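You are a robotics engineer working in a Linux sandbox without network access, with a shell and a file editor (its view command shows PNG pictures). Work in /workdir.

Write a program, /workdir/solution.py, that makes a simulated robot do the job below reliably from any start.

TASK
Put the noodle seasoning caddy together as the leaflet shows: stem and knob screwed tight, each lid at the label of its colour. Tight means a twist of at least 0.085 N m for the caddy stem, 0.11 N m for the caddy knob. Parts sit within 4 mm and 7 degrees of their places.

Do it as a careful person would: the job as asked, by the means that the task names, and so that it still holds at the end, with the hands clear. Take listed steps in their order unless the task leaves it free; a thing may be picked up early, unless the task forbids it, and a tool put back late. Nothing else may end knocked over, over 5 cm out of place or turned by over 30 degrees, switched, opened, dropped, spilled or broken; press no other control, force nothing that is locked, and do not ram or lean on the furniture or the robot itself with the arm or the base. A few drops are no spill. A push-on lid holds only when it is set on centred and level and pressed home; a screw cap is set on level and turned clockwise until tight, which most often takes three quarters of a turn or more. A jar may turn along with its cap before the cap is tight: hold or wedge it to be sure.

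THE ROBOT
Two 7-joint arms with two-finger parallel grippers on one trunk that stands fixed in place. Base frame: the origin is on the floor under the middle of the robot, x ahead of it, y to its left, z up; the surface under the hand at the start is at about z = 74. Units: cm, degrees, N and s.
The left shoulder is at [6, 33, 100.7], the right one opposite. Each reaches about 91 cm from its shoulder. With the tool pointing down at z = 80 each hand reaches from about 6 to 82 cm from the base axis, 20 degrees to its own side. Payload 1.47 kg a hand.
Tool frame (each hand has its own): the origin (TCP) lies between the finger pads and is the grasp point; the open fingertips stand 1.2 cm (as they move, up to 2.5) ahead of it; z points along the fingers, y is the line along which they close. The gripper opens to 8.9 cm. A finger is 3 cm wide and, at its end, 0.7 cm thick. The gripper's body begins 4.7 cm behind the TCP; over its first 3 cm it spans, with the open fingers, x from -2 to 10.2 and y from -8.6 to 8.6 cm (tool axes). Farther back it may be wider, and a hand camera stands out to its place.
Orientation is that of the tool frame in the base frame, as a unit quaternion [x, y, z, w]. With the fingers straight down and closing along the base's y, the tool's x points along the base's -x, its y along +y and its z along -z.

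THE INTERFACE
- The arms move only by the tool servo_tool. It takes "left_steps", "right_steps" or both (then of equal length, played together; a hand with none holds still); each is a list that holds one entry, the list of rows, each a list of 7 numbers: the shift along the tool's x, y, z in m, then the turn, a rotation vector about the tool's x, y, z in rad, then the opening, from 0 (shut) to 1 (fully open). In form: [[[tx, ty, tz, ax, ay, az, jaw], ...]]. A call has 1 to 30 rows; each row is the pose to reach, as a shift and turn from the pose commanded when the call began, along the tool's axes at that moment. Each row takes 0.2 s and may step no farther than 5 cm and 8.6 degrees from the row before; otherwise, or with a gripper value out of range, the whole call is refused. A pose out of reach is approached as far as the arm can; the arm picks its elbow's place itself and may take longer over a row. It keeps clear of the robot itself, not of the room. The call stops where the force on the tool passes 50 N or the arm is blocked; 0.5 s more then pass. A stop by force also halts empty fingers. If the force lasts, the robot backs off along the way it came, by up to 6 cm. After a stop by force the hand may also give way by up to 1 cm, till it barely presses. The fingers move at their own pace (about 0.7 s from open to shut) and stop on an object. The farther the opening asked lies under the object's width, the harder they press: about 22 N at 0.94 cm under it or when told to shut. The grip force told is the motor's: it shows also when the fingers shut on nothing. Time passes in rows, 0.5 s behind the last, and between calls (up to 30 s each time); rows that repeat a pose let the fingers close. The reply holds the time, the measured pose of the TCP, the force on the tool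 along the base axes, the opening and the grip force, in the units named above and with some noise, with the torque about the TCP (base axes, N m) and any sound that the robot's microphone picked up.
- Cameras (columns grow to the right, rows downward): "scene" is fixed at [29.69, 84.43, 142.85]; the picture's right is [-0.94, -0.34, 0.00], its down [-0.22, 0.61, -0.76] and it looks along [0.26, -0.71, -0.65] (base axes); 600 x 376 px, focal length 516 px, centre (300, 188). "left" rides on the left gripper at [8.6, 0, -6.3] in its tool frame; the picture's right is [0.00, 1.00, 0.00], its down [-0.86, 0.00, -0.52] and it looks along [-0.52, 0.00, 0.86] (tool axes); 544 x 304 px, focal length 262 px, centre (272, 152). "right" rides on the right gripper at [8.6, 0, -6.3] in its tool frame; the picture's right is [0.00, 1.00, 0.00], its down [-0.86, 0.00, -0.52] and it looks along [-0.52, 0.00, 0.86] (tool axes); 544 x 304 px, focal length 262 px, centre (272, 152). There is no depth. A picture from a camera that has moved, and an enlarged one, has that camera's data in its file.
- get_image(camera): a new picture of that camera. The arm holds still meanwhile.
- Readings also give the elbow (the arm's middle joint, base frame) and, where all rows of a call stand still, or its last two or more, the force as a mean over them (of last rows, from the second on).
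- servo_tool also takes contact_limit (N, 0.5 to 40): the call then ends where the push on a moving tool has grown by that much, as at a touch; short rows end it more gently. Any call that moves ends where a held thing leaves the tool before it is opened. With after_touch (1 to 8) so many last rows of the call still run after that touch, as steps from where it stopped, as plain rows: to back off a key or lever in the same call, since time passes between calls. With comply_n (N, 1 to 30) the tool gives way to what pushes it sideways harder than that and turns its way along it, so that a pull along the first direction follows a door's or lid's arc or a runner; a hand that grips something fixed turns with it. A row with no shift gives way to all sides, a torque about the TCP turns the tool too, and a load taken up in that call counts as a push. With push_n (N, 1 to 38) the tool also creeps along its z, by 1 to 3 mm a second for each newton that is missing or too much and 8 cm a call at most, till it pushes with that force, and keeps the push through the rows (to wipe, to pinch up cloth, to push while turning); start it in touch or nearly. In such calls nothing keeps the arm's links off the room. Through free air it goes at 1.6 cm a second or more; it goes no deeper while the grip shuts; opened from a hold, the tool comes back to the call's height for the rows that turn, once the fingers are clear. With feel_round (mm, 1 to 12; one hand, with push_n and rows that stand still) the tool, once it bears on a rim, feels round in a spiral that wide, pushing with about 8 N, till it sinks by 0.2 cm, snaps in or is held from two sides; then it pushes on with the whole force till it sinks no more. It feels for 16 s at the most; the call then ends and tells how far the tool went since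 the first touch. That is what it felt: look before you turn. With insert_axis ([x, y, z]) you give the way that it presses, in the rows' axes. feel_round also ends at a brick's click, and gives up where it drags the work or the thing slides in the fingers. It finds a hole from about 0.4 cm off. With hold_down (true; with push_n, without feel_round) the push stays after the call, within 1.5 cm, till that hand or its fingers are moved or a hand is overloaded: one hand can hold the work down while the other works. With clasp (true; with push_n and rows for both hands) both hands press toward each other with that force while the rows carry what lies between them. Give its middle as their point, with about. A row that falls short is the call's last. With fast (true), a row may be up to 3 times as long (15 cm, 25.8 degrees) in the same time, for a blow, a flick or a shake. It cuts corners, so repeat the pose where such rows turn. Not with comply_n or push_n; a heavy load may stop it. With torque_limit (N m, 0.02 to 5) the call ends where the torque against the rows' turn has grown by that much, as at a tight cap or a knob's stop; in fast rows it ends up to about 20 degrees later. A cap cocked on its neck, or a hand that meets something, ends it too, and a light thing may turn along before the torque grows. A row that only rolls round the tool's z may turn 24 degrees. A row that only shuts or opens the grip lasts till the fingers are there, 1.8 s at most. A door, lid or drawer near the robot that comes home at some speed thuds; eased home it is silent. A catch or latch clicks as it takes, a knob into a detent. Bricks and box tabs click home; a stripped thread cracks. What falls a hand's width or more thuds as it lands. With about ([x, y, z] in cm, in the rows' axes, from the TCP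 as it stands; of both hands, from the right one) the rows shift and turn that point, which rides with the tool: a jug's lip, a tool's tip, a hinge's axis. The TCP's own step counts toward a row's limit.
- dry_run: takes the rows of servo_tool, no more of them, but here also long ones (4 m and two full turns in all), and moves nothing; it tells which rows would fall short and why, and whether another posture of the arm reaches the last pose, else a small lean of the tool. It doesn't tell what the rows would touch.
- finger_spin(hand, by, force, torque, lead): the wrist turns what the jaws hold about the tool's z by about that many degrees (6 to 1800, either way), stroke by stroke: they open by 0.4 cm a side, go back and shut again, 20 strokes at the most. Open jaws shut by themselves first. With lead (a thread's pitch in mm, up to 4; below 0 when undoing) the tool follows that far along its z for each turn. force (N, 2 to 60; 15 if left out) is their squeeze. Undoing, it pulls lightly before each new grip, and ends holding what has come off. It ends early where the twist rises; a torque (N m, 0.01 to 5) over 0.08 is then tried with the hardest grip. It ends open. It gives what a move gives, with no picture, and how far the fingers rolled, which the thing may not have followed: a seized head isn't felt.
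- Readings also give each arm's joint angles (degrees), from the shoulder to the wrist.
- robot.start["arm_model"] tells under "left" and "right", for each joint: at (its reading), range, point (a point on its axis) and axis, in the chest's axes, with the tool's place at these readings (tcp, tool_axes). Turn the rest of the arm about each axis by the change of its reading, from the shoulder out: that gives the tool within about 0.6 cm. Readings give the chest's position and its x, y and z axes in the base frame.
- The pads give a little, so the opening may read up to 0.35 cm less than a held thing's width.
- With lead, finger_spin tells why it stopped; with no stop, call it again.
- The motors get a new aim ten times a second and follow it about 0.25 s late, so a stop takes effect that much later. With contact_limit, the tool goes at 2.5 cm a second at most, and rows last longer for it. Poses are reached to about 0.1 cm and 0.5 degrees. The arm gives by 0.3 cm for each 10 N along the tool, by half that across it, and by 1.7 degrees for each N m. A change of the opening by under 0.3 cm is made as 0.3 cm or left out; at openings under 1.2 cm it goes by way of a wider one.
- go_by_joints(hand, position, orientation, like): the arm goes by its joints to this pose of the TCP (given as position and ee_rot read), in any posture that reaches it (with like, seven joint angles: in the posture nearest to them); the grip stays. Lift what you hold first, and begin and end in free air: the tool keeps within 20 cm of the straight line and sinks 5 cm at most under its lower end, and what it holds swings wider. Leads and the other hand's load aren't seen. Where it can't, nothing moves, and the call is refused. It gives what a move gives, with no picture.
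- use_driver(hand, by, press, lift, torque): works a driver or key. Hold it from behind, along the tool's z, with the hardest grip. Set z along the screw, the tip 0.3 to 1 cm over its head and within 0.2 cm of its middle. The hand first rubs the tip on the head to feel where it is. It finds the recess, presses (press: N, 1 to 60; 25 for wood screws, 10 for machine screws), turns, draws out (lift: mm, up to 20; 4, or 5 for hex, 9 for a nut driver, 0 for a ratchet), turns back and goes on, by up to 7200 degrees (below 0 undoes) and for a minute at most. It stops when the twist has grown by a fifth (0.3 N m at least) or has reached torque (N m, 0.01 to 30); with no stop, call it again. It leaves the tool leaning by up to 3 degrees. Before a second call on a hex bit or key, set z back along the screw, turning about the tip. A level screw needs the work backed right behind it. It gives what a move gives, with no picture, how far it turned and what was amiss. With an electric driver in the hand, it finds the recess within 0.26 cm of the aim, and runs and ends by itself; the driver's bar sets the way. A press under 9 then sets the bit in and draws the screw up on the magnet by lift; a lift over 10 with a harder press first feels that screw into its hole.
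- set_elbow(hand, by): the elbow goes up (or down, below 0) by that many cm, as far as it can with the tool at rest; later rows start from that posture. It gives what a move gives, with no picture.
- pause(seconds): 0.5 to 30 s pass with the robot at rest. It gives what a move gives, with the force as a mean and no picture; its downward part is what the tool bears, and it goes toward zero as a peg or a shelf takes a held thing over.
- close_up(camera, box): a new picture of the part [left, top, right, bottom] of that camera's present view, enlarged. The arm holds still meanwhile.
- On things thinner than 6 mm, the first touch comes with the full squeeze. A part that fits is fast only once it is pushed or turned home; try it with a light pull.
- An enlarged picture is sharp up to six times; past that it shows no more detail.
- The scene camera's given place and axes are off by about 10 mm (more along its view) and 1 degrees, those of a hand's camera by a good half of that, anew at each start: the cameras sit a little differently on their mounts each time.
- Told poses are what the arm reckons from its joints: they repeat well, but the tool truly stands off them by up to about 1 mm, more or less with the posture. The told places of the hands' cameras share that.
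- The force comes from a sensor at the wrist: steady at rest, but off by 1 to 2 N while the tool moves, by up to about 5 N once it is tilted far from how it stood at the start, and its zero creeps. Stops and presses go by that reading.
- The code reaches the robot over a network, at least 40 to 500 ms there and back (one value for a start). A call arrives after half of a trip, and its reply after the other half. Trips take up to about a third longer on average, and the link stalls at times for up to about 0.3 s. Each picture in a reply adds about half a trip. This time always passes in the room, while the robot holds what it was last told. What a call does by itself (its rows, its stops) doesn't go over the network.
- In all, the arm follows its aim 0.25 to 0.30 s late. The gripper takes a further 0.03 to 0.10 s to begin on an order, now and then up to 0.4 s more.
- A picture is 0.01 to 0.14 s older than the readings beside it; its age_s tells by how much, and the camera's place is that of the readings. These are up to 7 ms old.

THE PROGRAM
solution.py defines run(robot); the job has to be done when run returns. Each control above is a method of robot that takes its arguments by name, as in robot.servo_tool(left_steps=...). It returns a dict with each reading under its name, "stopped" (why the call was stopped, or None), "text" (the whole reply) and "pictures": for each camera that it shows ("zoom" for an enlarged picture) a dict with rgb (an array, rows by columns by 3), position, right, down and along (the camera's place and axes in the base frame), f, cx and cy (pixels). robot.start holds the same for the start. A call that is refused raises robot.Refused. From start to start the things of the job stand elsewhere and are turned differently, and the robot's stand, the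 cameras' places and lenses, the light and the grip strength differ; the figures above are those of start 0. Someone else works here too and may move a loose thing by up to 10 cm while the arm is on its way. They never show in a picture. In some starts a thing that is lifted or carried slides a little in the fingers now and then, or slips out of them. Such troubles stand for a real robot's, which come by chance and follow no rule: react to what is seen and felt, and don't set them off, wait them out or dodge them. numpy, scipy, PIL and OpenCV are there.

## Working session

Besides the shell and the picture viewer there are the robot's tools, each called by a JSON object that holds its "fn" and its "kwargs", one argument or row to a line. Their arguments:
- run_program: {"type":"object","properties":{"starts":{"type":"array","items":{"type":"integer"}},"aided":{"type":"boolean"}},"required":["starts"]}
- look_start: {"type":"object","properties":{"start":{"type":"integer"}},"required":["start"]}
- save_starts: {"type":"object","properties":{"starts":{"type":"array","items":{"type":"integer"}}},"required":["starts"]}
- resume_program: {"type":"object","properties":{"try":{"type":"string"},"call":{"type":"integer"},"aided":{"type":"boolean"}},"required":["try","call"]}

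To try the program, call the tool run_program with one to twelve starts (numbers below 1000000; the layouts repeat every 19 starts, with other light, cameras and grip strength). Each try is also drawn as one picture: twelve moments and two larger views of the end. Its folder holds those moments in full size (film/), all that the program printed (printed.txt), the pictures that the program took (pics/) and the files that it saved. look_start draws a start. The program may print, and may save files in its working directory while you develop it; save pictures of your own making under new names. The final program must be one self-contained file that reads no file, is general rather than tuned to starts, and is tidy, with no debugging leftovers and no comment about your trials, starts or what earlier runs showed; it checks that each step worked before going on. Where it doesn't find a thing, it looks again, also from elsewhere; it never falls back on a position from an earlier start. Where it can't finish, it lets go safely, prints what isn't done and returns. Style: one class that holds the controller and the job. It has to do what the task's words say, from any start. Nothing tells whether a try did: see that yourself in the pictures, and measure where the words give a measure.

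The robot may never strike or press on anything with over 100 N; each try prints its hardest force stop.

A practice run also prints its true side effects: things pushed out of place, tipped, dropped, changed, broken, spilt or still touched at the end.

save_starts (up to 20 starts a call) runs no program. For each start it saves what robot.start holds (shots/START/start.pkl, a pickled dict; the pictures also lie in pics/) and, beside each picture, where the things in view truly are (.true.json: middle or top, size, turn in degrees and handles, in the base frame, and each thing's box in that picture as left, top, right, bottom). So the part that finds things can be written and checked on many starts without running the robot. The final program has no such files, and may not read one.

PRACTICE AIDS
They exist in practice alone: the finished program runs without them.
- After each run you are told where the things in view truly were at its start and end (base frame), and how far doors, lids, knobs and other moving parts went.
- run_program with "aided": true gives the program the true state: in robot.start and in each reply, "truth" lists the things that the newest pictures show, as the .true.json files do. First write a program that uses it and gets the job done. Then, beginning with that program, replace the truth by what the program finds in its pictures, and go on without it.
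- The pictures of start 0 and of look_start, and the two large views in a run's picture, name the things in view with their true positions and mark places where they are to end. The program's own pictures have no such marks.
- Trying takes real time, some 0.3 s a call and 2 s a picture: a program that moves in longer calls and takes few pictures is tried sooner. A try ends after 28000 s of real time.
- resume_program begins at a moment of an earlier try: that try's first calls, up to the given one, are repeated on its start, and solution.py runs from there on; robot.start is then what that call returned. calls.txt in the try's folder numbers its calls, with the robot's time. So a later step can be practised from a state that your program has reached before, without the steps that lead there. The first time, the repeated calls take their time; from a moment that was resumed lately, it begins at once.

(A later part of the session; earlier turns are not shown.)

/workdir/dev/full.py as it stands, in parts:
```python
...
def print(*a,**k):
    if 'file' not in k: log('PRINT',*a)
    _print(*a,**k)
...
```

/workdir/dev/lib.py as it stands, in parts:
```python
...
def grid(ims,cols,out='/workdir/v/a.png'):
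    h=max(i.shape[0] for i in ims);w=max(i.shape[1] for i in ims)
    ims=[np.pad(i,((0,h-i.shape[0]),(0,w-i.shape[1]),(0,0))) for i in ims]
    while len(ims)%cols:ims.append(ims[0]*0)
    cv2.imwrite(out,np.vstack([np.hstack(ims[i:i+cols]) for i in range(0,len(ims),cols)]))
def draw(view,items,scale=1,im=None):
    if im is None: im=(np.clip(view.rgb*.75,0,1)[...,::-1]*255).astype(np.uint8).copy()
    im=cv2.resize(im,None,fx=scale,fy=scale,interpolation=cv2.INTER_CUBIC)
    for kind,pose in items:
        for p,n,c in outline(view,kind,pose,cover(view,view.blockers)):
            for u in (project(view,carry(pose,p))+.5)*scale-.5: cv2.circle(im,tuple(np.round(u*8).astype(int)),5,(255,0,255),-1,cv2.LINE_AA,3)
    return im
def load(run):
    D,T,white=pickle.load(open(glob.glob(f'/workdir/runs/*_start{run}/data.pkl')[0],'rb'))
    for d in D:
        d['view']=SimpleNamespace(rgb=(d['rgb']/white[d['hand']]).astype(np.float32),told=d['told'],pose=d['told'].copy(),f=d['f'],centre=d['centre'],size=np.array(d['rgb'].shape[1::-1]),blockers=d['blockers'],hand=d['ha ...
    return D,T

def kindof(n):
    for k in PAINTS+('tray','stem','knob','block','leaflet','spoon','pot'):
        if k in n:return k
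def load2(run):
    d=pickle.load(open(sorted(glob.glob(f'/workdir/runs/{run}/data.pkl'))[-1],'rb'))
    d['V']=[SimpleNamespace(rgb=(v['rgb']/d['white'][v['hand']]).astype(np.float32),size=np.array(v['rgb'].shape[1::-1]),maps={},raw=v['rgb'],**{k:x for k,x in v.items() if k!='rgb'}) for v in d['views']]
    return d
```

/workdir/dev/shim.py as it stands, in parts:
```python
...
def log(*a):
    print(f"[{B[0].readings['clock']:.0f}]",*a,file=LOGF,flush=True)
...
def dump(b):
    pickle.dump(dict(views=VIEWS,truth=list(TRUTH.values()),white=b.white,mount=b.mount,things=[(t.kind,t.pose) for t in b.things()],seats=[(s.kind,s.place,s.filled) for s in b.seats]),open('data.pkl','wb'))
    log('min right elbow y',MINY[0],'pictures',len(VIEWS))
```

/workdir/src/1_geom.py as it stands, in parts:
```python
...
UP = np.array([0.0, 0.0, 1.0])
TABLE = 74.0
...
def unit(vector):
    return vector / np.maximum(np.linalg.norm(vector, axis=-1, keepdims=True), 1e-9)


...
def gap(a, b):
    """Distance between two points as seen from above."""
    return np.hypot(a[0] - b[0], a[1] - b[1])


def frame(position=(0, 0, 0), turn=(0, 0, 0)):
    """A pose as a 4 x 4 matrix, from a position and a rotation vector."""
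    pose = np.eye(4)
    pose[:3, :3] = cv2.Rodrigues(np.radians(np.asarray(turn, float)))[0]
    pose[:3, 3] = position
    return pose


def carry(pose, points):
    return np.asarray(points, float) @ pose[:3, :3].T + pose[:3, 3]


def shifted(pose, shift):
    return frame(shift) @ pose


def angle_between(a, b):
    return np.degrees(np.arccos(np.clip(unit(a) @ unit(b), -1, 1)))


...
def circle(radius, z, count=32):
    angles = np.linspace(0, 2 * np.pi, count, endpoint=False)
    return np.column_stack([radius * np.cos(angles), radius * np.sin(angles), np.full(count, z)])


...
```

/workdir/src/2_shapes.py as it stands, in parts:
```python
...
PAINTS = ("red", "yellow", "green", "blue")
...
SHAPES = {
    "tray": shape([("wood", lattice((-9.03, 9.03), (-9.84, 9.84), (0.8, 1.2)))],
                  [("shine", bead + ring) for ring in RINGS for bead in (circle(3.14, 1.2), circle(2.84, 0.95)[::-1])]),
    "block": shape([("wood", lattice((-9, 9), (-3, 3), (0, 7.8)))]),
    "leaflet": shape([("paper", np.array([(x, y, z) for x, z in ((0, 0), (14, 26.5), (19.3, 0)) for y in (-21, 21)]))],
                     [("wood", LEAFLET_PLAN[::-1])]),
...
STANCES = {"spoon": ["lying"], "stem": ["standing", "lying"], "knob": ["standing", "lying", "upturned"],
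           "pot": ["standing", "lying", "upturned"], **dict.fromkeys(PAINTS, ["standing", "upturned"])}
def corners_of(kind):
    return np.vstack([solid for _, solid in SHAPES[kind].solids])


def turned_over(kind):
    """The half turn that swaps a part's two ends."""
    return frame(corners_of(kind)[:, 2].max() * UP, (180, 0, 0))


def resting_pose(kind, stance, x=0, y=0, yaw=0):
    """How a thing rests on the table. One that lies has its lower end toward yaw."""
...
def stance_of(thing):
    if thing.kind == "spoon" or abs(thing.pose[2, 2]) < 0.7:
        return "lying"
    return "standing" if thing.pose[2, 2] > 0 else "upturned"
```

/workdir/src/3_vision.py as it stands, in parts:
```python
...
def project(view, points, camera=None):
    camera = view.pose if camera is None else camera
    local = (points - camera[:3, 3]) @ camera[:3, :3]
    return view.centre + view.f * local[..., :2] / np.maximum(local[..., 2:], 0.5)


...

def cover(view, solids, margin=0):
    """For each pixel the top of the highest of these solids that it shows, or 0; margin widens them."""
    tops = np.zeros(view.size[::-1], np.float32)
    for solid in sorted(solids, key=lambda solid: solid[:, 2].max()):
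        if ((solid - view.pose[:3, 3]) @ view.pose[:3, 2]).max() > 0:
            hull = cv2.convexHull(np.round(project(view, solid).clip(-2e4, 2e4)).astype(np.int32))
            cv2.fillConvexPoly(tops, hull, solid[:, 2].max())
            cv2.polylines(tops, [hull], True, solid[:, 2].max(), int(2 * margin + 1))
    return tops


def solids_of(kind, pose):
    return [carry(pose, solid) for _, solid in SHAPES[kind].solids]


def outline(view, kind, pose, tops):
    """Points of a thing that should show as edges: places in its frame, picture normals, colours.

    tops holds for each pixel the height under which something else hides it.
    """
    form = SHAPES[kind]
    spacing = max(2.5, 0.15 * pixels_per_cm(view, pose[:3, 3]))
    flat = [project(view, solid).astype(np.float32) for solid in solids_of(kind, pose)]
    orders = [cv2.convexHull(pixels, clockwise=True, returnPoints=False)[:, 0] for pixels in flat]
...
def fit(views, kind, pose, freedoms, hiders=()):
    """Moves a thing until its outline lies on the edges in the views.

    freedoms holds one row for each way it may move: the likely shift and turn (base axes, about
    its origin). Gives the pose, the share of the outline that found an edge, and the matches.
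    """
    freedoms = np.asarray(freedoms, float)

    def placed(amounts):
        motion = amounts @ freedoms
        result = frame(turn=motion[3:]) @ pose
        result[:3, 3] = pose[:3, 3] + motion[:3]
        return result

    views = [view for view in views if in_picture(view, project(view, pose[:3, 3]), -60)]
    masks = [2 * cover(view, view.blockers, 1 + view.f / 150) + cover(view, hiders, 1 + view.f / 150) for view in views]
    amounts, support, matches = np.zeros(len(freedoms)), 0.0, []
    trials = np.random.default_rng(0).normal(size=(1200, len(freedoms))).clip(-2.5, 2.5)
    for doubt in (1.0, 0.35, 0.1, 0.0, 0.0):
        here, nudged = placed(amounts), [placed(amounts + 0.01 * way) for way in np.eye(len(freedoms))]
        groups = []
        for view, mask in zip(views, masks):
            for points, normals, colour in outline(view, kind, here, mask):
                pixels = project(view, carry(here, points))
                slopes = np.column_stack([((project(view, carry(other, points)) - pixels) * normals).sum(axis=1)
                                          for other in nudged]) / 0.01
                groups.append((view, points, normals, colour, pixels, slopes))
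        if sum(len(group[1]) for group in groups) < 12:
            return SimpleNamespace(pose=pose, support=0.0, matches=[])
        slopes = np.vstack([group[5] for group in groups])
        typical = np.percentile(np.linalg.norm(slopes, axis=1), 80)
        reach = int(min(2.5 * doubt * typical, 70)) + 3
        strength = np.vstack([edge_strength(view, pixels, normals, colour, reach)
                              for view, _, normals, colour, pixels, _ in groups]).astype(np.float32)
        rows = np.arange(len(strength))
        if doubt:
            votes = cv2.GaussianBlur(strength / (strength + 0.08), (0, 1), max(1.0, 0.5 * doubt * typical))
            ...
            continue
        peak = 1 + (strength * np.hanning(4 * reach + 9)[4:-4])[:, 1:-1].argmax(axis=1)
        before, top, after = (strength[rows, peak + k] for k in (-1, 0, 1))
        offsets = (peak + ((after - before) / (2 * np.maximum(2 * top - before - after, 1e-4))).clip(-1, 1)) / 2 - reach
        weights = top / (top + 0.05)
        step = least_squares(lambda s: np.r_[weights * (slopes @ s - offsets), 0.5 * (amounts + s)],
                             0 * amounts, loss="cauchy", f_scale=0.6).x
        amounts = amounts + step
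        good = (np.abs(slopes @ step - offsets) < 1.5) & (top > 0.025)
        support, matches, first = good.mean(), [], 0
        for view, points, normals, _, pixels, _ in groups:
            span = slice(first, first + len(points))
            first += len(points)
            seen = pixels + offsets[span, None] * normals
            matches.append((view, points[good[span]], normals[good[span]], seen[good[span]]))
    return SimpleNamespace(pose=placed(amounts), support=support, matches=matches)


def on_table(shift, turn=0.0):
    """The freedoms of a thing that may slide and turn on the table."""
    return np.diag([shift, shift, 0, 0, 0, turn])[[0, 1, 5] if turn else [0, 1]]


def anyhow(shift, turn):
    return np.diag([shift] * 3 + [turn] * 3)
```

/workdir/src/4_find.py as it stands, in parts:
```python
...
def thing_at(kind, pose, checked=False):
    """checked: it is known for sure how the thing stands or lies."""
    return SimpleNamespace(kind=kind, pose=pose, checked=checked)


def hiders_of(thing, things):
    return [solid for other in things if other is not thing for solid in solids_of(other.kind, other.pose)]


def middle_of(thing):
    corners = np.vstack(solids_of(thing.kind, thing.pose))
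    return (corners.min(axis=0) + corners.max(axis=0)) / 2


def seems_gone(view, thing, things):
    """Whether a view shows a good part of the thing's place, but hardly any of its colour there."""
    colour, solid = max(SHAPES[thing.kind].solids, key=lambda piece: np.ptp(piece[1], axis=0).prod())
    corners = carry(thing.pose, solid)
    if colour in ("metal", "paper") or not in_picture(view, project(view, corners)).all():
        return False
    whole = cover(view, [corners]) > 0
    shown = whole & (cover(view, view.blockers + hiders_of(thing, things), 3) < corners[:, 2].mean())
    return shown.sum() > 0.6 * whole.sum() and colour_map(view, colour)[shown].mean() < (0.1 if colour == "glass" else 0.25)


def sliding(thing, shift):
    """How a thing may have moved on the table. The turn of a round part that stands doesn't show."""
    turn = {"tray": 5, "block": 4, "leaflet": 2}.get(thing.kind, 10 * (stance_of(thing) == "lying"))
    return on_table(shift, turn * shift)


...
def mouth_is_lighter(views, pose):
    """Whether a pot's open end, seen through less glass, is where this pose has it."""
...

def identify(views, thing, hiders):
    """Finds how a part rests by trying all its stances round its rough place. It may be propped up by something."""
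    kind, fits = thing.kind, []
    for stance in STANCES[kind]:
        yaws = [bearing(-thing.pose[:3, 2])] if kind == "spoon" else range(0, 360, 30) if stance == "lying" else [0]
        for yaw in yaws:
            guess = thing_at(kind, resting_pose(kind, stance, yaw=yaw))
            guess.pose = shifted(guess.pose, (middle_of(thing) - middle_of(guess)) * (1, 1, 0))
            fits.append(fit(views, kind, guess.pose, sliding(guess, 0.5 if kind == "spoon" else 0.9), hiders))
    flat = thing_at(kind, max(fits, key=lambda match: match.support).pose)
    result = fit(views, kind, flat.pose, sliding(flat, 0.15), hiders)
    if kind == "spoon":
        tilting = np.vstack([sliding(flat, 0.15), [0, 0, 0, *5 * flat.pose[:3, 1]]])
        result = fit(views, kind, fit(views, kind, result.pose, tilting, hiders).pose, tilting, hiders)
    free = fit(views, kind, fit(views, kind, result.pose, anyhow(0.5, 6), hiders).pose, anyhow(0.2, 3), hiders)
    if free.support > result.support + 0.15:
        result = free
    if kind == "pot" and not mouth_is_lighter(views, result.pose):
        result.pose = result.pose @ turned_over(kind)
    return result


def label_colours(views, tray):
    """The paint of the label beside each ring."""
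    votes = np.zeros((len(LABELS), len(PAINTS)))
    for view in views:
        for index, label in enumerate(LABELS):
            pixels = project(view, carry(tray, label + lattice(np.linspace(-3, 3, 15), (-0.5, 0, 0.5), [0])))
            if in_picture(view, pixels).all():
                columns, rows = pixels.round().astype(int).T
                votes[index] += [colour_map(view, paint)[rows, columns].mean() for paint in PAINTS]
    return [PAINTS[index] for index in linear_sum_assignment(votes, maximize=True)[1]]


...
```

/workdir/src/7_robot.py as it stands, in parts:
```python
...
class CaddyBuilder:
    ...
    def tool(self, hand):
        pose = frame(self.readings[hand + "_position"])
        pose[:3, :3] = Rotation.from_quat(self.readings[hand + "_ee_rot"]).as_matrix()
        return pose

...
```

View /workdir/v/a.png

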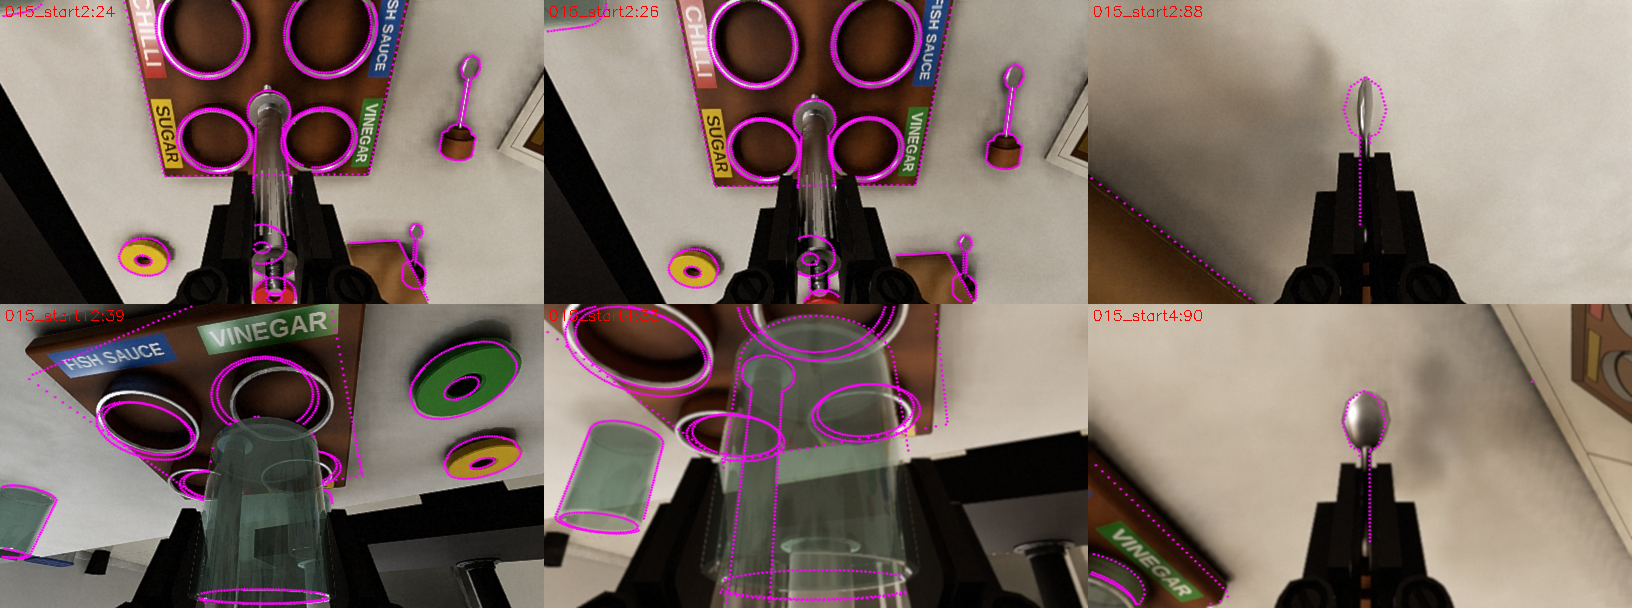

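```bash
cd /workdir && grep -h ' spin ' runs/015*/log.txt | awk '{printf "%s ", $3}'; echo; python3 - <<'E'
import re
def sub(f,a,b):
    s=open(f).read();assert s.count(a)==1,(f,a,s.count(a));open(f,'w').write(s.replace(a,b))
f='src/3_vision.py'
sub(f,'''def cover(view, solids, margin=0):''','''def in_front(view, solid):
    """The corners of what lies in front of the camera of a convex solid."""
    depth = (solid - view.pose[:3, 3]) @ view.pose[:3, 2] - 0.5
    seen = depth >= 0
    share = depth[seen, None] / (depth[seen, None] - depth[~seen])
    cuts = solid[seen, None] + share[..., None] * (solid[~seen] - solid[seen, None])
    return np.vstack([solid[seen], cuts.reshape(-1, 3)])


def cover(view, solids, margin=0):''')
sub(f,'''        if ((solid - view.pose[:3, 3]) @ view.pose[:3, 2]).max() > 0:
            hull = cv2.convexHull(np.round(project(view, solid).clip(-2e4, 2e4)).astype(np.int32))
''','''        corners = in_front(view, solid)
        if len(corners):
            hull = cv2.convexHull(np.round(project(view, corners).clip(-2e4, 2e4)).astype(np.int32))
''')
sub(f,'''def outline(view, kind, pose, tops):''','''def hidden_under(view, kind, pose, hiders):
    """For each pixel the height under which the hand, or a solid that isn't behind the thing, hides it."""
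    ray, margin = pose[:3, 3] - view.pose[:3, 3], 1 + view.f / 150
    farthest = (np.vstack(solids_of(kind, pose)) @ ray).max()
    nearer = [solid for solid in hiders if (solid @ ray).min() < farthest]
    return 2 * cover(view, view.blockers, margin) + cover(view, nearer, margin)


def outline(view, kind, pose, tops):''')
sub(f,'''    masks = [2 * cover(view, view.blockers, 1 + view.f / 150) + cover(view, hiders, 1 + view.f / 150) for view in views]
''','''    masks = [hidden_under(view, kind, pose, hiders) for view in views]
''')
f='src/4_find.py'
s=open(f).read()
a=s.index('def identify(');b=s.index('def label_colours')
s=s[:a]+'''def rested(kind, pose):
    """The pose of a part that is round about its axis, kept out of the table; if it lies, with its x on top."""
    pose, axis = pose.copy(), pose[:3, 2]
    if stance_of(thing_at(kind, pose)) == "lying":
        pose[:3, 1] = unit(np.cross(axis, UP))
        pose[:3, 0] = np.cross(pose[:3, 1], axis)
    return shifted(pose, max(TABLE - carry(pose, corners_of(kind))[:, 2].min(), 0) * UP)


def best_fit(fits):
    return max(fits, key=lambda match: match.support)


def identify(views, thing, hiders):
    """Finds how a part rests by trying all its stances round its rough place. It may be propped up by something."""
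    kind, fits = thing.kind, []
    for stance in STANCES[kind]:
        for yaw in range(0, 360, 15 if kind == "spoon" else 30) if stance == "lying" else [0]:
            guess = thing_at(kind, resting_pose(kind, stance, yaw=yaw))
            guess.pose = shifted(guess.pose, (heart_of(thing) - heart_of(guess)) * (1, 1, 0))
            fits.append(fit(views, kind, guess.pose, sliding(guess, 0.45 if kind == "spoon" else 0.9), hiders))
    flat = thing_at(kind, best_fit(fits).pose)
    result = fit(views, kind, flat.pose, sliding(flat, 0.15), hiders)
    if kind == "spoon":
        tilting = np.vstack([sliding(flat, 0.25), [0, 0, 0, *4 * flat.pose[:3, 1]]])
        result = best_fit(fit(views, kind, result.pose @ frame(turn=(0, -tilt, 0)), tilting, hiders) for tilt in (0, 8, 16))
        result = fit(views, kind, result.pose, tilting / 2, hiders)
    free = fit(views, kind, fit(views, kind, result.pose, anyhow(0.5, 6), hiders).pose, anyhow(0.2, 3), hiders)
    if free.support > result.support + 0.15:
        result = free
    if kind == "pot" and not mouth_is_lighter(views, result.pose):
        result.pose = result.pose @ turned_over(kind)
    result.pose = rested(kind, result.pose)
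    return result


'''+s[b:]
s=s.replace('''def seems_gone(view, thing, things):
    """Whether a view shows a good part of the thing's place, but hardly any of its colour there."""
    colour, solid = max(SHAPES[thing.kind].solids, key=lambda piece: np.ptp(piece[1], axis=0).prod())
''','''def bulk_of(kind):
    """The colour and the corners of a thing's biggest piece."""
    return max(SHAPES[kind].solids, key=lambda piece: np.ptp(piece[1], axis=0).prod())


def heart_of(thing):
    return carry(thing.pose, bulk_of(thing.kind)[1].mean(axis=0))


def seems_gone(view, thing, things):
    """Whether a view shows a good part of the thing's place, but hardly any of its colour there."""
    colour, solid = bulk_of(thing.kind)
''')
open(f,'w').write(s)
E
cat > dev/t14.py <<'E'
# identify on logged inspections
import sys,re,time;sys.path.insert(0,'dev')
from lib import *
def tm(kind,pose):return carry(pose,{'spoon':(0,0,-2.45),'stem':(0,0,6.25),'knob':(0,0,1.7),'pot':(0,0,3.4)}.get(kind,(0,0,.8)))
for run in sys.argv[1:]:
    d=load2(run);L=open(f'runs/{run}/log.txt').read()
    idx=[(m.group(1),int(m.group(2)),m.group(3)) for m in re.finditer(r'inspect (\w+) (\d+) .*\] (\d\.\d\d) err',L)]
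    if run=='015_start7':idx=[('spoon',23,'-'),('spoon',33,'-')]+idx
    for kind,i,old in idx[:9]:
        V=d['V'][i-1:i+1];T=[thing_at(*t) for t in V[0].things]
        t=min((t for t in T if t.kind==kind),key=lambda t:sum(np.linalg.norm(project(v,middle_of(t))-v.size/2) for v in V))
        t0=time.time();r=identify(V,t,hiders_of(t,T));c=tm(kind,r.pose)
        print(run,kind,i,old,f'{r.support:.2f}',r.pose[:3,3],f'{r.pose[2,2]:.2f}',min((c-x['centre'] for x in d['truth'] if kindof(x['name'])==kind),key=np.linalg.norm),f'{time.time()-t0:.1f}s')
E
python3 dev/t14.py 015_start7 015_start3 015_start12
```

```text
1080.0 458.0 920.0 900.0 85.0 1080.0 467.0 920.0 900.0 107.0 1080.0 458.0 920.0 890.0 85.0 1080.0 459.0 920.0 900.0 87.0 1080.0 468.0 920.0 900.0 84.0 1080.0 467.0 920.0 900.0 85.0 
015_start7 spoon 23 - 0.78 [50.42 -9.61 75.3 ] -0.03 [-0.31 -0.07 -0.43] 1.5s
015_start7 spoon 33 - 0.81 [50.42 -9.56 75.32] -0.04 [-0.31 -0.03 -0.37] 1.5s
015_start7 pot 62 0.68 0.68 [26.64 37.24 76.7 ] -0.00 [ 0.03 -0.04  0.  ] 1.1s
015_start7 pot 82 0.66 0.66 [26.64 37.22 76.7 ] -0.00 [ 0.04 -0.05  0.  ] 1.0s
015_start7 pot 84 0.83 0.83 [43.58 34.18 74.  ] 1.00 [-0.02  0.08  0.  ] 1.0s
015_start7 pot 93 0.68 0.68 [59.17 36.85 74.  ] 1.00 [-0.03 -0.05  0.  ] 1.1s
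015_start7 spoon 115 0.90 0.91 [60.47  0.9  75.56] 0.16 [-0.07 -0.08  0.28] 1.7s
015_start7 spoon 117 0.83 0.84 [65.64 14.99 75.53] 0.15 [-0.03  0.05  0.26] 1.8s
015_start7 spoon 119 0.84 0.85 [ 26.89 -14.21  75.59] 0.16 [-0.12 -0.02  0.3 ] 1.9s
015_start3 pot 54 0.71 0.71 [48.16 39.37 74.  ] 1.00 [ 0.06 -0.03  0.  ] 1.0s
015_start3 spoon 60 0.83 0.84 [ 48.14 -12.07  75.43] -0.11 [-0.1   0.01  0.11] 1.6s
015_start3 spoon 81 0.82 0.84 [64.93 -8.86 75.74] 0.19 [ 0.   -0.04  0.38] 1.7s
015_start3 spoon 83 0.71 0.71 [60.09  9.22 75.62] 0.17 [ 0.04 -0.01  0.32] 1.9s
015_start3 spoon 85 0.89 0.89 [ 44.76 -14.44  75.48] 0.14 [-0.05 -0.04  0.23] 1.9s
015_start3 spoon 87 0.90 0.90 [53.9  41.95 75.36] 0.12 [-0.    0.03  0.16] 1.8s
015_start3 spoon 103 0.91 0.91 [53.89 41.96 75.37] 0.12 [-0.01  0.04  0.17] 1.9s
015_start3 spoon 119 0.91 0.90 [53.8  41.94 75.37] 0.12 [0.01 0.03 0.17] 2.0s
015_start3 spoon 131 0.88 0.88 [53.77 41.93 75.35] 0.12 [-0.02  0.01  0.16] 1.9s
015_start12 stem 26 0.99 0.99 [71.97 17.98 74.  ] 1.00 [-0.03 -0.02 -0.05] 1.1s
015_start12 spoon 69 0.84 0.85 [64.1   4.   75.25] 0.02 [ 0.01 -0.05 -0.  ] 2.1s
015_start12 spoon 71 0.77 0.72 [ 66.92 -10.63  75.24] 0.10 [-0.02 -0.07  0.1 ] 1.7s
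015_start12 spoon 73 0.86 0.86 [70.2   6.43 75.25] 0.00 [ 0.04 -0.09  0.05] 1.8s
015_start12 spoon 75 0.82 0.83 [55.87 -7.55 75.41] 0.13 [ 0.09 -0.15  0.19] 1.9s
015_start12 spoon 90 0.73 0.72 [57.11  0.07 75.25] 0.00 [ 0.01 -0.08  0.04] 1.9s
015_start12 spoon 102 0.81 0.78 [54.72  9.67 75.25] 0.00 [ 0.04 -0.04  0.05] 1.9s
015_start12 spoon 107 0.84 0.83 [60.07 -2.72 75.37] -0.08 [ 0.11 -0.07  0.36] 2.0s
015_start12 spoon 117 0.86 0.86 [60.12 -6.07 75.36] 0.12 [ 0.13 -0.1   0.17] 1.8s
```

```bash
cd /workdir && cat > dev/ed.py <<'E'
def sub(f,a,b):
    f='/workdir/'+f;s=open(f).read();assert s.count(a)==1,(f,a,s.count(a));open(f,'w').write(s.replace(a,b))
def between(f,a,b,new):
    f='/workdir/'+f;s=open(f).read();assert s.count(a)==1,(f,a,s.count(a));i=s.index(a);j=s.index(b,i+1) if b else len(s);open(f,'w').write(s[:i]+new+s[j:])
E
python3 - <<'E'
import sys;sys.path.insert(0,'dev')
from ed import *
f='src/4_find.py'
between(f,'def rested(','def best_fit','''def height_of(kind, pose):
    """How far the lowest point of a part's biggest piece is above the table."""
    return carry(pose, bulk_of(kind)[1])[:, 2].min() - TABLE


def rested(kind, pose):
    """A round part's pose kept out of the table, and with its x on top if it lies."""
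    pose, axis = pose.copy(), pose[:3, 2]
    if stance_of(thing_at(kind, pose)) == "lying":
        pose[:3, 1] = unit(np.cross(axis, UP))
        pose[:3, 0] = np.cross(pose[:3, 1], axis)
    return shifted(pose, max(-height_of(kind, pose), 0) * UP)


''')
between(f,'''        tilting = np.vstack''','''    free = fit(''','''        tilting = np.vstack([sliding(flat, 0.25), [0, 0, 0.06, 0, 0, 0], [0, 0, 0, *3 * flat.pose[:3, 1]]])
        starts = [result.pose @ frame(turn=(0, -tilt, 0)) for tilt in (0, 8, 15, 22, 29)]
        result = best_fit(fit(views, kind, shifted(start, -height_of(kind, start) * UP), tilting, hiders) for start in starts)
        result = fit(views, kind, result.pose, tilting / 2, hiders)
''')
E
python3 dev/t14.py 015_start7 015_start3 015_start12 | grep spoon | cut -d' ' -f3- | tr -s ' '
```

```text
23 - 0.93 [50.47 -9.56 75.5 ] -0.15 [-0.13 -0.02 0.07] 1.8s
33 - 0.85 [50.49 -9.55 75.47] -0.14 [-0.13 -0.01 0.01] 1.8s
115 0.90 0.91 [60.47 0.88 75.24] 0.14 [-0.07 -0.09 -0.01] 1.9s
117 0.83 0.86 [65.65 14.96 75.24] 0.14 [-0.01 0.03 -0.02] 1.8s
119 0.84 0.88 [ 26.9 -14.21 75.24] 0.14 [-0.11 -0.02 -0.01] 2.1s
60 0.83 0.88 [ 48.14 -12.06 75.4 ] -0.09 [-0.09 0.02 0.03] 1.8s
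81 0.82 0.83 [64.95 -8.87 75.23] 0.18 [ 0.02 -0.04 -0.11] 2.2s
83 0.71 0.84 [60.07 9.21 75.24] 0.14 [ 0.03 -0.02 -0.01] 1.9s
85 0.89 0.91 [ 44.77 -14.44 75.24] 0.13 [-0.05 -0.04 0.03] 1.8s
87 0.90 0.91 [53.9 41.94 75.24] 0.12 [-0. 0.03 0.05] 1.9s
103 0.91 0.90 [53.9 41.96 75.24] 0.12 [-0.01 0.04 0.04] 1.9s
119 0.91 0.90 [53.81 41.94 75.24] 0.12 [0.01 0.03 0.03] 2.1s
131 0.88 0.88 [53.78 41.93 75.24] 0.12 [-0.02 0.01 0.05] 2.1s
69 0.84 0.83 [64.11 3.98 75.25] 0.02 [ 0.02 -0.08 0. ] 2.2s
71 0.77 0.75 [ 66.93 -10.61 75.24] 0.12 [ 0.01 -0.04 0.04] 2.1s
73 0.86 0.87 [70.2 6.42 75.27] -0.01 [ 0.04 -0.09 0.09] 2.1s
75 0.82 0.81 [55.87 -7.54 75.24] 0.12 [ 0.09 -0.14 0.04] 2.0s
90 0.73 0.79 [57.11 0.09 75.28] -0.02 [ 0.02 -0.06 0.12] 2.2s
102 0.81 0.84 [54.69 9.67 75.25] 0.02 [-0. -0.04 -0.01] 2.2s
107 0.84 0.82 [60.07 -2.72 75.37] -0.07 [ 0.11 -0.06 0.35] 2.1s
117 0.86 0.87 [60.1 -6.05 75.24] 0.11 [ 0.13 -0.09 0.07] 2.1s
```

```bash
cd /workdir && python3 - <<'E'
import sys;sys.path.insert(0,'dev')
from ed import *
sub('src/4_find.py','def label_colours','''def fit_held(view, kind, pose, tool):
    """Finds how a part sits in the fingers. It may have slid down or swivelled, if that suits the view clearly better."""
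    axes, lever = tool[:3, :3].T, pose[:3, 3] - carry(tool, (0, 0, 1.5))
    slides, turns = np.hstack([axes * [[0.2], [0.08], [0.2]], 0 * axes]), axes * [[0.6], [2.5], [0.6]]
    swivels = np.vstack([slides, np.hstack([np.cross(np.radians(turns), lever), turns])])
    usual = swivels if kind == "spoon" else slides
    result = fit([view], kind, pose, usual)
    sunk = [shifted(pose, -depth * UP) for depth in (0, 0.5, 1.0, 1.5, 2.0)]
    for rough, fine in ((slides[[0, 2]], usual), (swivels[[0, 2, 4]], swivels), (3 * swivels[[0, 2, 4]], swivels)):
        if result.support < 0.8:
            other = best_fit(fit([view], kind, fit([view], kind, start, rough).pose, fine) for start in sunk)
            result = other if other.support > result.support + 0.1 else result
    return result


def label_colours''')
E
cat > dev/t15.py <<'E'
import sys,re,time;sys.path.insert(0,'dev')
from lib import *
def tm(kind,pose):return carry(pose,{'spoon':(0,0,-2.45),'stem':(0,0,6.25),'knob':(0,0,1.7),'pot':(0,0,3.4)}.get(kind,(0,0,.8)))
for run in sys.argv[1:]:
    d=load2(run);L=open(f'runs/{run}/log.txt').read()
    for m in re.finditer(r'load (\d+) (\d\.\d\d) .*tilt (\S+) .*err \[(.*)\]',L):
        v=d['V'][int(m.group(1))];kind,lp=v.load;pose=v.tool@lp
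        first=fit([v],kind,pose,anyhow(.2,1)).support
        r=fit_held(v,kind,pose,v.tool);c=tm(kind,r.pose)
        T=[x for x in (getattr(v,'truth',None) or d['truth']) if kindof(x['name'])==kind]
        e=min((c-x['centre'] for x in T),key=np.linalg.norm);old=np.array(m.group(4).split(),float)
        if abs(r.support-float(m.group(2)))>0.03 or np.linalg.norm(e)>0.45 or r.support<.55:print(run,kind,m.group(1),'old',m.group(2),m.group(3),old,'new',f'{r.support:.2f}',round(angle_between(r.pose[:3,2],pose[:3,2]),1),e,'moved',r.pose[:3,3]-pose[:3,3])
E
python3 dev/t15.py 015_start0 015_start2 015_start4 015_start7 015_start12 015_start3 | tr -s ' '
```

```text
015_start0 spoon 89 old 0.91 4.9 [-0.02 -0.23 0.42] new 0.91 4.9 [-0.02 -0.23 0.42] moved [ 0.07 -0.14 0.26]
015_start2 stem 24 old 0.90 3.4 [0.01 0.46 0.36] new 0.90 3.4 [0.21 0.46 0.16] moved [ 0.08 -0.04 0.38]
015_start2 stem 26 old 0.69 0.0 [0.02 0.48 0.52] new 0.79 9.7 [-0.05 0.93 -0.38] moved [-0.02 -0.19 -0.46]
015_start2 stem 28 old 0.71 0.0 [0.02 0.24 0.24] new 0.84 8.5 [-0.06 0.68 -0.15] moved [-0.04 -0.28 -0.16]
015_start2 spoon 88 old 0.32 1.8 [-0.32 0.18 -0.21] new 0.42 1.4 [-0.64 -1. -1.02] moved [-0.54 -1. -1.01]
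015_start4 pot 33 old 0.48 0.0 [ 0.02 0.02 -0.04] new 0.48 0.0 [ 0.02 0.02 -0.04] moved [-0.1 0.24 -0.3 ]
015_start4 pot 37 old 0.49 0.0 [-0.01 0.06 -0.09] new 0.49 0.0 [-0.01 0.06 -0.09] moved [-0.21 -0.14 -0.05]
015_start4 pot 45 old 0.51 0.0 [ 0.02 -0. -0.05] new 0.51 0.0 [ 0.02 -0. -0.05] moved [ 0.13 -0.22 -0.04]
015_start4 spoon 90 old 0.73 15.7 [ 0.15 0.45 -0.3 ] new 0.71 25.6 [-0.04 0.04 0.93] moved [ 0. -0.22 -2.54]
015_start7 pot 91 old 0.75 15.5 [ 0.33 -0.48 0.19] new 0.75 15.5 [ 0.33 -0.48 0.19] moved [ 0.79 -1.3 0.06]
015_start12 spoon 110 old 0.81 1.2 [ 0.47 0.34 -0.07] new 0.81 1.2 [ 0.47 0.34 -0.07] moved [ 0.33 0.27 -0.2 ]
```

```bash
cd /workdir && cat > dev/t16.py <<'E'
import sys,re,time;sys.path.insert(0,'dev')
from lib import *
ims=[]
for run,i,s in (('015_start2',24,0.0),('015_start3',24,0),('015_start7',44,0)):
    d=load2(run);v=d['V'][i];kind,lp=v.load;pose=v.tool@lp
    T=[x['centre'] for x in d['truth'] if kindof(x['name'])==kind];c=carry(pose,(0,0,6.25));t=min(T,key=lambda x:np.linalg.norm(c-x));print(run,c,t,v.tool[:3,:3].T@(t-c))
    ims.append(cv2.resize(v.raw[40:,172:372,::-1],None,fx=2.5,fy=2.5,interpolation=cv2.INTER_CUBIC))
    print([round(fit([v],kind,shifted(pose,-k*UP),anyhow(.05,.2)).support,2) for k in np.arange(-.6,1.3,.2)])
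    im=draw(v,[(kind,pose)],2.5,im=v.raw[...,::-1].copy());ims[-1]=np.hstack([ims[-1][:,120:380],im[100:,550:810]])
grid(ims,3)
E
python3 dev/t16.py
```

```text
015_start2 [43.35 19.54 85.99] [43.4, 19.4, 86.0] [-0.13  0.05 -0.01]
[np.float64(0.85), np.float64(0.81), np.float64(0.83), np.float64(0.8), np.float64(0.86), np.float64(0.84), np.float64(0.84), np.float64(0.84), np.float64(0.56), np.float64(0.58)]
015_start3 [47.99 20.29 86.03] [48.0, 20.2, 86.0] [-0.09  0.01  0.03]
[np.float64(0.6), np.float64(0.69), np.float64(0.74), np.float64(0.73), np.float64(0.71), np.float64(0.71), np.float64(0.73), np.float64(0.75), np.float64(0.52), np.float64(0.4)]
015_start7 [47.8  10.01 86.09] [47.8, 9.9, 86.1] [-0.11  0.01 -0.01]
[np.float64(0.74), np.float64(0.74), np.float64(0.74), np.float64(0.78), np.float64(0.79), np.float64(0.73), np.float64(0.73), np.float64(0.75), np.float64(0.46), np.float64(0.51)]
```

View /workdir/v/a.png

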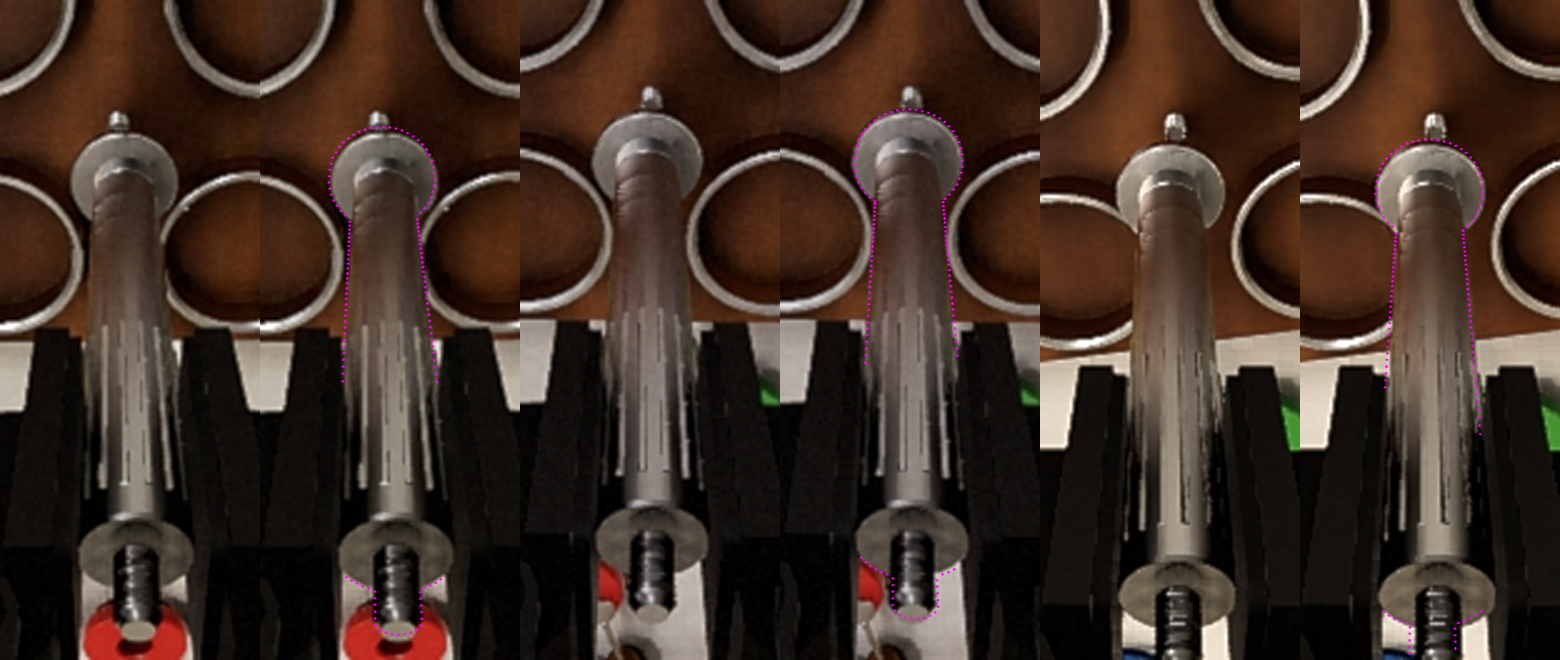

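```bash
cd /workdir && cat > dev/t17.py <<'E'
import sys,re,time,os;sys.path.insert(0,'dev')
from lib import *
def loads():
    if os.path.exists('dev/loads.pkl'):return pickle.load(open('dev/loads.pkl','rb'))
    out=[]
    for run in sorted(glob.glob('runs/01[5-9]_*')):
        run=run[5:];d=load2(run);L=open(f'runs/{run}/log.txt').read();last=-9;n=0
        for blk in L.split('PLAN')[1:]:
            m=re.search(r'load (\d+) ',blk)
            if m and 'SEAT' in blk.split('\n')[0]:
                v=d['V'][int(m.group(1))];v.raw=None;v.rgb=v.rgb.astype(np.float16);out.append((run[4:],int(m.group(1)),v))
    pickle.dump(out,open('dev/loads.pkl','wb'));return out
if __name__=='__main__':
    L=loads();kinds=sys.argv[1].split(',');S=(0,.4,.8,1.3,1.8)
    if len(sys.argv)>2:exec(open(sys.argv[2]).read())
    for K in kinds:
        E=[];t0=time.time();n=0
        for run,i,v in [x for x in L if (x[2].load[0] if x[2].load[0] not in PAINTS else 'lid')==K][::1 if K in('stem','knob') else 2]:
            v.rgb=v.rgb.astype(np.float32);kind,lp=v.load;pose=v.tool@lp
            axes=v.tool[:3,:3].T;lever=pose[:3,3]-carry(v.tool,(0,0,1.5));turns=axes*[[0.6],[2.5],[0.6]]
            fr=np.hstack([axes*[[0.2],[0.08],[0.2]],0*axes])
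            if K=='spoon':fr=np.vstack([fr,np.hstack([np.cross(np.radians(turns),lever),turns])])
            ref=fit([v],kind,pose,fr);low=(0,0,corners_of(kind)[:,2].min());row=[]
            for s in S:
                r=fit_held(v,kind,shifted(pose,s*UP),v.tool);e=carry(r.pose,low)-carry(ref.pose,low);row.append((np.hypot(*e[:2]),e[2],angle_between(r.pose[:3,2],ref.pose[:3,2])));n+=1
            row=np.array(row);E.append(row)
            if row[:,0].max()>.2 or abs(row[:,1]).max()>.3:print(' ',K,run,i,f'{ref.support:.2f}',' | '.join('%.2f %.2f %.0f'%tuple(x) for x in row))
        E=np.array(E);print(K,len(E),'max lateral',E[...,0].max(0),'max dz',abs(E[...,1]).max(0),f'{(time.time()-t0)/n:.2f}s')
E
python3 dev/t17.py stem,knob,pot,lid,spoon
```

```text
  stem start0 24 0.88 0.00 0.00 0 | 0.13 0.30 0 | 0.23 0.54 0 | 0.14 0.30 0 | 0.23 0.54 0
  stem start12 29 0.81 0.00 0.00 0 | 0.23 0.55 0 | 0.24 0.57 0 | 0.00 -0.00 0 | 0.00 -0.00 0
  stem start2 24 0.80 0.12 0.38 3 | 0.12 0.37 3 | 0.20 0.52 0 | 0.12 0.38 3 | 0.12 0.39 3
  stem start3 24 0.75 0.00 0.00 0 | 0.12 0.29 0 | 0.00 0.00 0 | 0.00 0.00 0 | 1.02 2.72 12
  stem start4 24 0.72 0.00 0.00 0 | 0.01 0.03 0 | 0.14 0.37 0 | 0.33 0.87 0 | 0.02 -0.04 0
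  stem start7 44 0.81 0.00 0.00 0 | 0.15 0.33 0 | 0.20 0.46 0 | 0.14 0.31 0 | 0.00 -0.00 0
stem 6 max lateral [0.12 0.23 0.24 0.33 1.02] max dz [0.38 0.55 0.57 0.87 2.72] 0.52s
knob 6 max lateral [0. 0. 0. 0. 0.] max dz [0. 0. 0. 0. 0.] 0.13s
  pot start0 41 0.83 0.00 0.00 0 | 0.00 0.00 0 | 0.00 0.00 0 | 0.02 0.65 0 | 0.00 0.00 0
  pot start12 38 0.87 0.00 0.00 0 | 0.00 -0.00 0 | 0.16 0.58 0 | 0.16 0.77 0 | 0.00 -0.00 0
  pot start12 46 0.78 0.00 0.00 0 | 0.01 0.00 0 | 0.04 0.72 0 | 0.14 0.80 0 | 0.02 0.91 5
  pot start4 33 0.49 0.00 0.00 0 | 0.62 -0.09 2 | 0.63 -0.09 2 | 0.14 1.76 0 | 0.15 1.77 0
pot 12 max lateral [0.1  0.62 0.63 0.16 0.15] max dz [0.05 0.09 0.72 1.76 1.77] 0.57s
lid 12 max lateral [0.   0.   0.06 0.01 0.01] max dz [0.   0.   0.04 0.   0.  ] 0.24s
  spoon start12 110 0.81 0.00 0.00 0 | 0.59 0.06 4 | 0.07 0.00 0 | 0.07 0.00 0 | 0.02 -0.00 0
  spoon start2 93 0.71 0.00 0.00 0 | 0.40 -0.03 2 | 0.01 -0.00 0 | 0.41 -0.03 2 | 0.33 -0.03 2
spoon 13 max lateral [0.   0.59 0.07 0.41 0.33] max dz [0.   0.06 0.02 0.03 0.03] 0.34s
```

```bash
cd /workdir && python3 - <<'E'
import sys;sys.path.insert(0,'dev')
from ed import *
f='src/3_vision.py'
sub(f,'''    its origin). Gives the pose, the share of the outline that found an edge, and the matches.
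''','''    its origin). Gives the pose, the matches, and the share of the outline that found an edge: all
    told (support), and with its points counted by how much they tell about the freedoms (proof).
''')
sub(f,"return SimpleNamespace(pose=pose, support=0.0, matches=[])","return SimpleNamespace(pose=pose, support=0.0, proof=0.0, matches=[])")
between(f,"        good = (np.abs(slopes @ step","def on_table",'''    good = (np.abs(slopes @ step - offsets) < 1.5) & (top > 0.025)
    matches, first = [], 0
    for view, points, normals, _, pixels, _ in groups:
        span = slice(first, first + len(points))
        first += len(points)
        seen = pixels + offsets[span, None] * normals
        matches.append((view, points[good[span]], normals[good[span]], seen[good[span]]))
    proof = np.mean((good * weights) @ abs(slopes) / (abs(slopes).sum(axis=0) + 1e-6))
    return SimpleNamespace(pose=placed(amounts), support=good.mean(), proof=proof, matches=matches)


''')
sub(f,"amounts, support, matches = np.zeros(len(freedoms)), 0.0, []","amounts = np.zeros(len(freedoms))")
E
cat > dev/t18.py <<'E'
import sys;sys.path.insert(0,'dev')
from t17 import *
np.set_printoptions(linewidth=200)
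if len(sys.argv)>2:SHAPES['stem'].marks=[('shine',circle(.8,11.5)),('shine',circle(.2,12.4))]
for K in sys.argv[1].split(','):
  for run,i,v in [x for x in loads() if x[2].load[0]==K][::1 if K=='stem' else 2]:
    v.rgb=v.rgb.astype(np.float32);kind,lp=v.load;pose=v.tool@lp;axes=v.tool[:3,:3].T;fr=np.hstack([axes*[[0.2],[0.08],[0.2]],0*axes])
    ref=fit([v],kind,pose,fr);out=[]
    for s in (-1.8,-1.3,-.8,-.4,0,.4,.8,1.3,1.8):
        r=fit([v],kind,shifted(pose,s*UP),fr);out.append('%+.1f:%.2f'%(r.pose[2,3]-ref.pose[2,3],r.proof))
    print(K,run,i,*out)
E
python3 dev/t18.py stem,pot; python3 dev/t18.py stem m
```

```text
stem start0 24 -1.7:0.41 -0.8:0.49 -0.5:0.54 -0.0:0.74 +0.0:0.74 +0.3:0.69 +0.5:0.71 +0.3:0.66 +1.4:0.45
stem start12 29 -1.5:0.45 -0.5:0.54 -0.0:0.56 -0.0:0.66 +0.0:0.66 +0.5:0.55 +0.6:0.57 +1.7:0.43 +2.7:0.39
stem start2 24 -1.9:0.36 -0.7:0.48 -0.5:0.50 -0.1:0.51 +0.0:0.57 -0.0:0.55 +0.5:0.59 +1.0:0.48 +1.1:0.53
stem start3 24 -1.8:0.30 -1.0:0.41 -0.5:0.52 -0.0:0.63 +0.0:0.61 +0.3:0.48 +0.5:0.41 +1.2:0.52 +2.2:0.62
stem start4 24 -1.8:0.34 -1.3:0.39 -0.8:0.39 -0.0:0.57 +0.0:0.58 +0.0:0.56 +0.4:0.55 +0.9:0.51 +1.3:0.32
stem start7 44 -1.7:0.39 -0.9:0.46 -0.5:0.59 +0.0:0.75 +0.0:0.77 +0.3:0.60 +0.5:0.63 +0.3:0.63 +1.9:0.33
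pot start0 33 -1.9:0.20 -1.9:0.20 -0.5:0.23 +0.0:0.56 +0.0:0.56 +0.0:0.56 +0.3:0.38 +0.8:0.37 +1.2:0.30
pot start0 41 -2.0:0.24 -1.2:0.31 -0.5:0.32 +0.0:0.65 +0.0:0.64 +0.0:0.65 +0.4:0.43 +0.6:0.52 +1.4:0.35
pot start12 38 -1.9:0.29 -1.6:0.26 -0.5:0.32 +0.0:0.65 +0.0:0.65 -0.0:0.64 +0.6:0.53 +0.8:0.53 +1.4:0.38
pot start12 46 -2.0:0.25 -1.7:0.20 -0.5:0.29 +0.0:0.54 +0.0:0.54 +0.0:0.53 +0.7:0.52 +0.8:0.53 +1.3:0.40
pot start2 37 -1.8:0.18 -0.8:0.27 -0.8:0.27 -0.0:0.43 +0.0:0.43 +0.6:0.40 +0.6:0.40 +1.4:0.32 +1.4:0.30
pot start2 45 -1.8:0.21 -0.7:0.22 -0.6:0.23 -0.0:0.41 +0.0:0.41 +0.0:0.43 +0.5:0.27 +1.3:0.27 +1.7:0.25
pot start3 33 -1.7:0.23 -0.9:0.23 -0.9:0.22 +0.0:0.51 +0.0:0.51 +0.0:0.52 +0.6:0.40 +1.2:0.34 +1.3:0.32
pot start3 41 -1.7:0.16 -0.9:0.20 -0.5:0.22 -0.0:0.42 +0.0:0.40 -0.0:0.43 +0.6:0.27 +1.0:0.26 +1.7:0.20
pot start4 33 -1.1:0.13 -1.1:0.15 -0.0:0.23 -0.0:0.24 +0.0:0.24 +0.6:0.21 +0.6:0.21 +1.8:0.19 +1.8:0.19
pot start4 41 -1.8:0.11 -0.7:0.15 -0.7:0.15 +0.0:0.39 +0.0:0.38 +0.0:0.38 +0.5:0.21 +0.9:0.17 +1.9:0.15
pot start7 65 -0.9:0.20 -0.9:0.20 +0.0:0.41 -0.0:0.42 +0.0:0.41 +0.5:0.32 +1.5:0.36 +1.5:0.35 +1.8:0.26
pot start7 87 -1.8:0.19 -1.1:0.26 -1.0:0.24 -0.0:0.46 +0.0:0.46 -0.0:0.46 +0.6:0.34 +1.1:0.29 +1.7:0.25
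stem start0 24 -2.2:0.36 -1.2:0.30 -0.8:0.35 +0.0:0.43 +0.0:0.44 +0.6:0.48 +0.6:0.48 +0.6:0.47 +1.4:0.45
stem start12 29 -1.3:0.30 -0.7:0.36 -0.0:0.45 -0.0:0.44 +0.0:0.43 +0.6:0.37 +0.6:0.37 +1.5:0.40 +2.7:0.39
stem start2 24 -1.9:0.24 -1.0:0.34 -0.3:0.36 -0.2:0.39 +0.0:0.41 -0.0:0.41 +0.7:0.35 +0.7:0.35 +1.7:0.47
stem start3 24 -1.7:0.25 -0.9:0.31 -0.5:0.34 -0.0:0.41 +0.0:0.41 +0.4:0.30 +0.5:0.25 +1.2:0.36 +1.9:0.49
stem start4 24 -2.1:0.28 -1.5:0.32 -0.8:0.30 -0.0:0.45 +0.0:0.44 +0.0:0.44 +0.6:0.33 +1.1:0.41 +1.5:0.31
stem start7 44 -1.7:0.30 -0.9:0.35 -0.8:0.36 +0.0:0.50 +0.0:0.50 +0.5:0.44 +0.5:0.43 +0.6:0.44 +1.9:0.33
```

```bash
cd /workdir && cat > dev/t19.py <<'E'
import sys,re;sys.path.insert(0,'dev')
from lib import *
for run in sys.argv[1:]:
    d=load2(run);L=open(f'runs/{run}/log.txt').read();seen=set()
    for m in re.finditer(r'recognise \[(\d+), (\d+)\]',L):
        V=d['V'][int(m.group(1)):int(m.group(2))+1];T=[thing_at(*t) for t in V[0].things]
        if not T:continue
        tray=fit(V,'tray',T[0].pose,on_table(.4,2),hiders_of(T[0],T)).pose;S=[]
        for kind,place,_ in d['seats']:
            s=thing_at(kind,tray@place);s.filled=any(t.kind==kind and np.linalg.norm(t.pose[:3,3]-s.pose[:3,3])<1.5 for t in T);S.append(s)
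        key=sum(s.filled for s in S)
        if key in seen:continue
        seen.add(key);out=[];F=[s for s in S if s.filled]
        for s in S:
            col=[o for o in S if gap(o.pose[:,3],s.pose[:,3])<1];n=sum(o.filled for o in col);i=[o is s for o in col].index(True)
            if i in(n-1,n):
                r=fit(V,s.kind,s.pose,on_table(.15),hiders_of(s,F));out.append(f"{s.kind[:3]}{'+' if s.filled else '-'}{r.support:.2f}")
        print(run,m.group(1),*out)
E
python3 dev/t19.py 015_start7 015_start3 015_start12; grep -n -i 'feel_round\|two sides\|sank' runs/015_start2/calls.txt | cut -c1-260 | head
```

```text
015_start7 24 ste-0.20 pot-0.48 pot-0.48 pot-0.37 pot-0.38
015_start7 53 kno+0.46 pot-0.41 pot-0.46 pot-0.35 pot-0.37
015_start7 73 kno+0.52 pot+0.64 pot-0.44 pot+0.65 pot-0.37 gre-0.17 blu-0.16
015_start7 134 kno+0.55 yel+0.78 blu+0.73 red+0.79 spo+0.79 spo-0.23 spo-0.18 spo-0.21
015_start7 153 kno+0.57 yel+0.82 red+0.80 spo+0.81 spo-0.22 spo+0.69 spo-0.21
015_start3 45 kno+0.40 pot+0.59 pot+0.65 pot+0.61 pot-0.50 gre-0.18 yel-0.23 blu-0.14
015_start3 94 kno+0.47 gre+0.70 yel+0.74 blu+0.73 red+0.80 spo-0.15 spo-0.19 spo-0.10 spo-0.23
015_start12 93 kno+0.60 yel+0.85 red+0.80 spo+0.94 spo-0.24 spo+0.73 spo-0.22
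```

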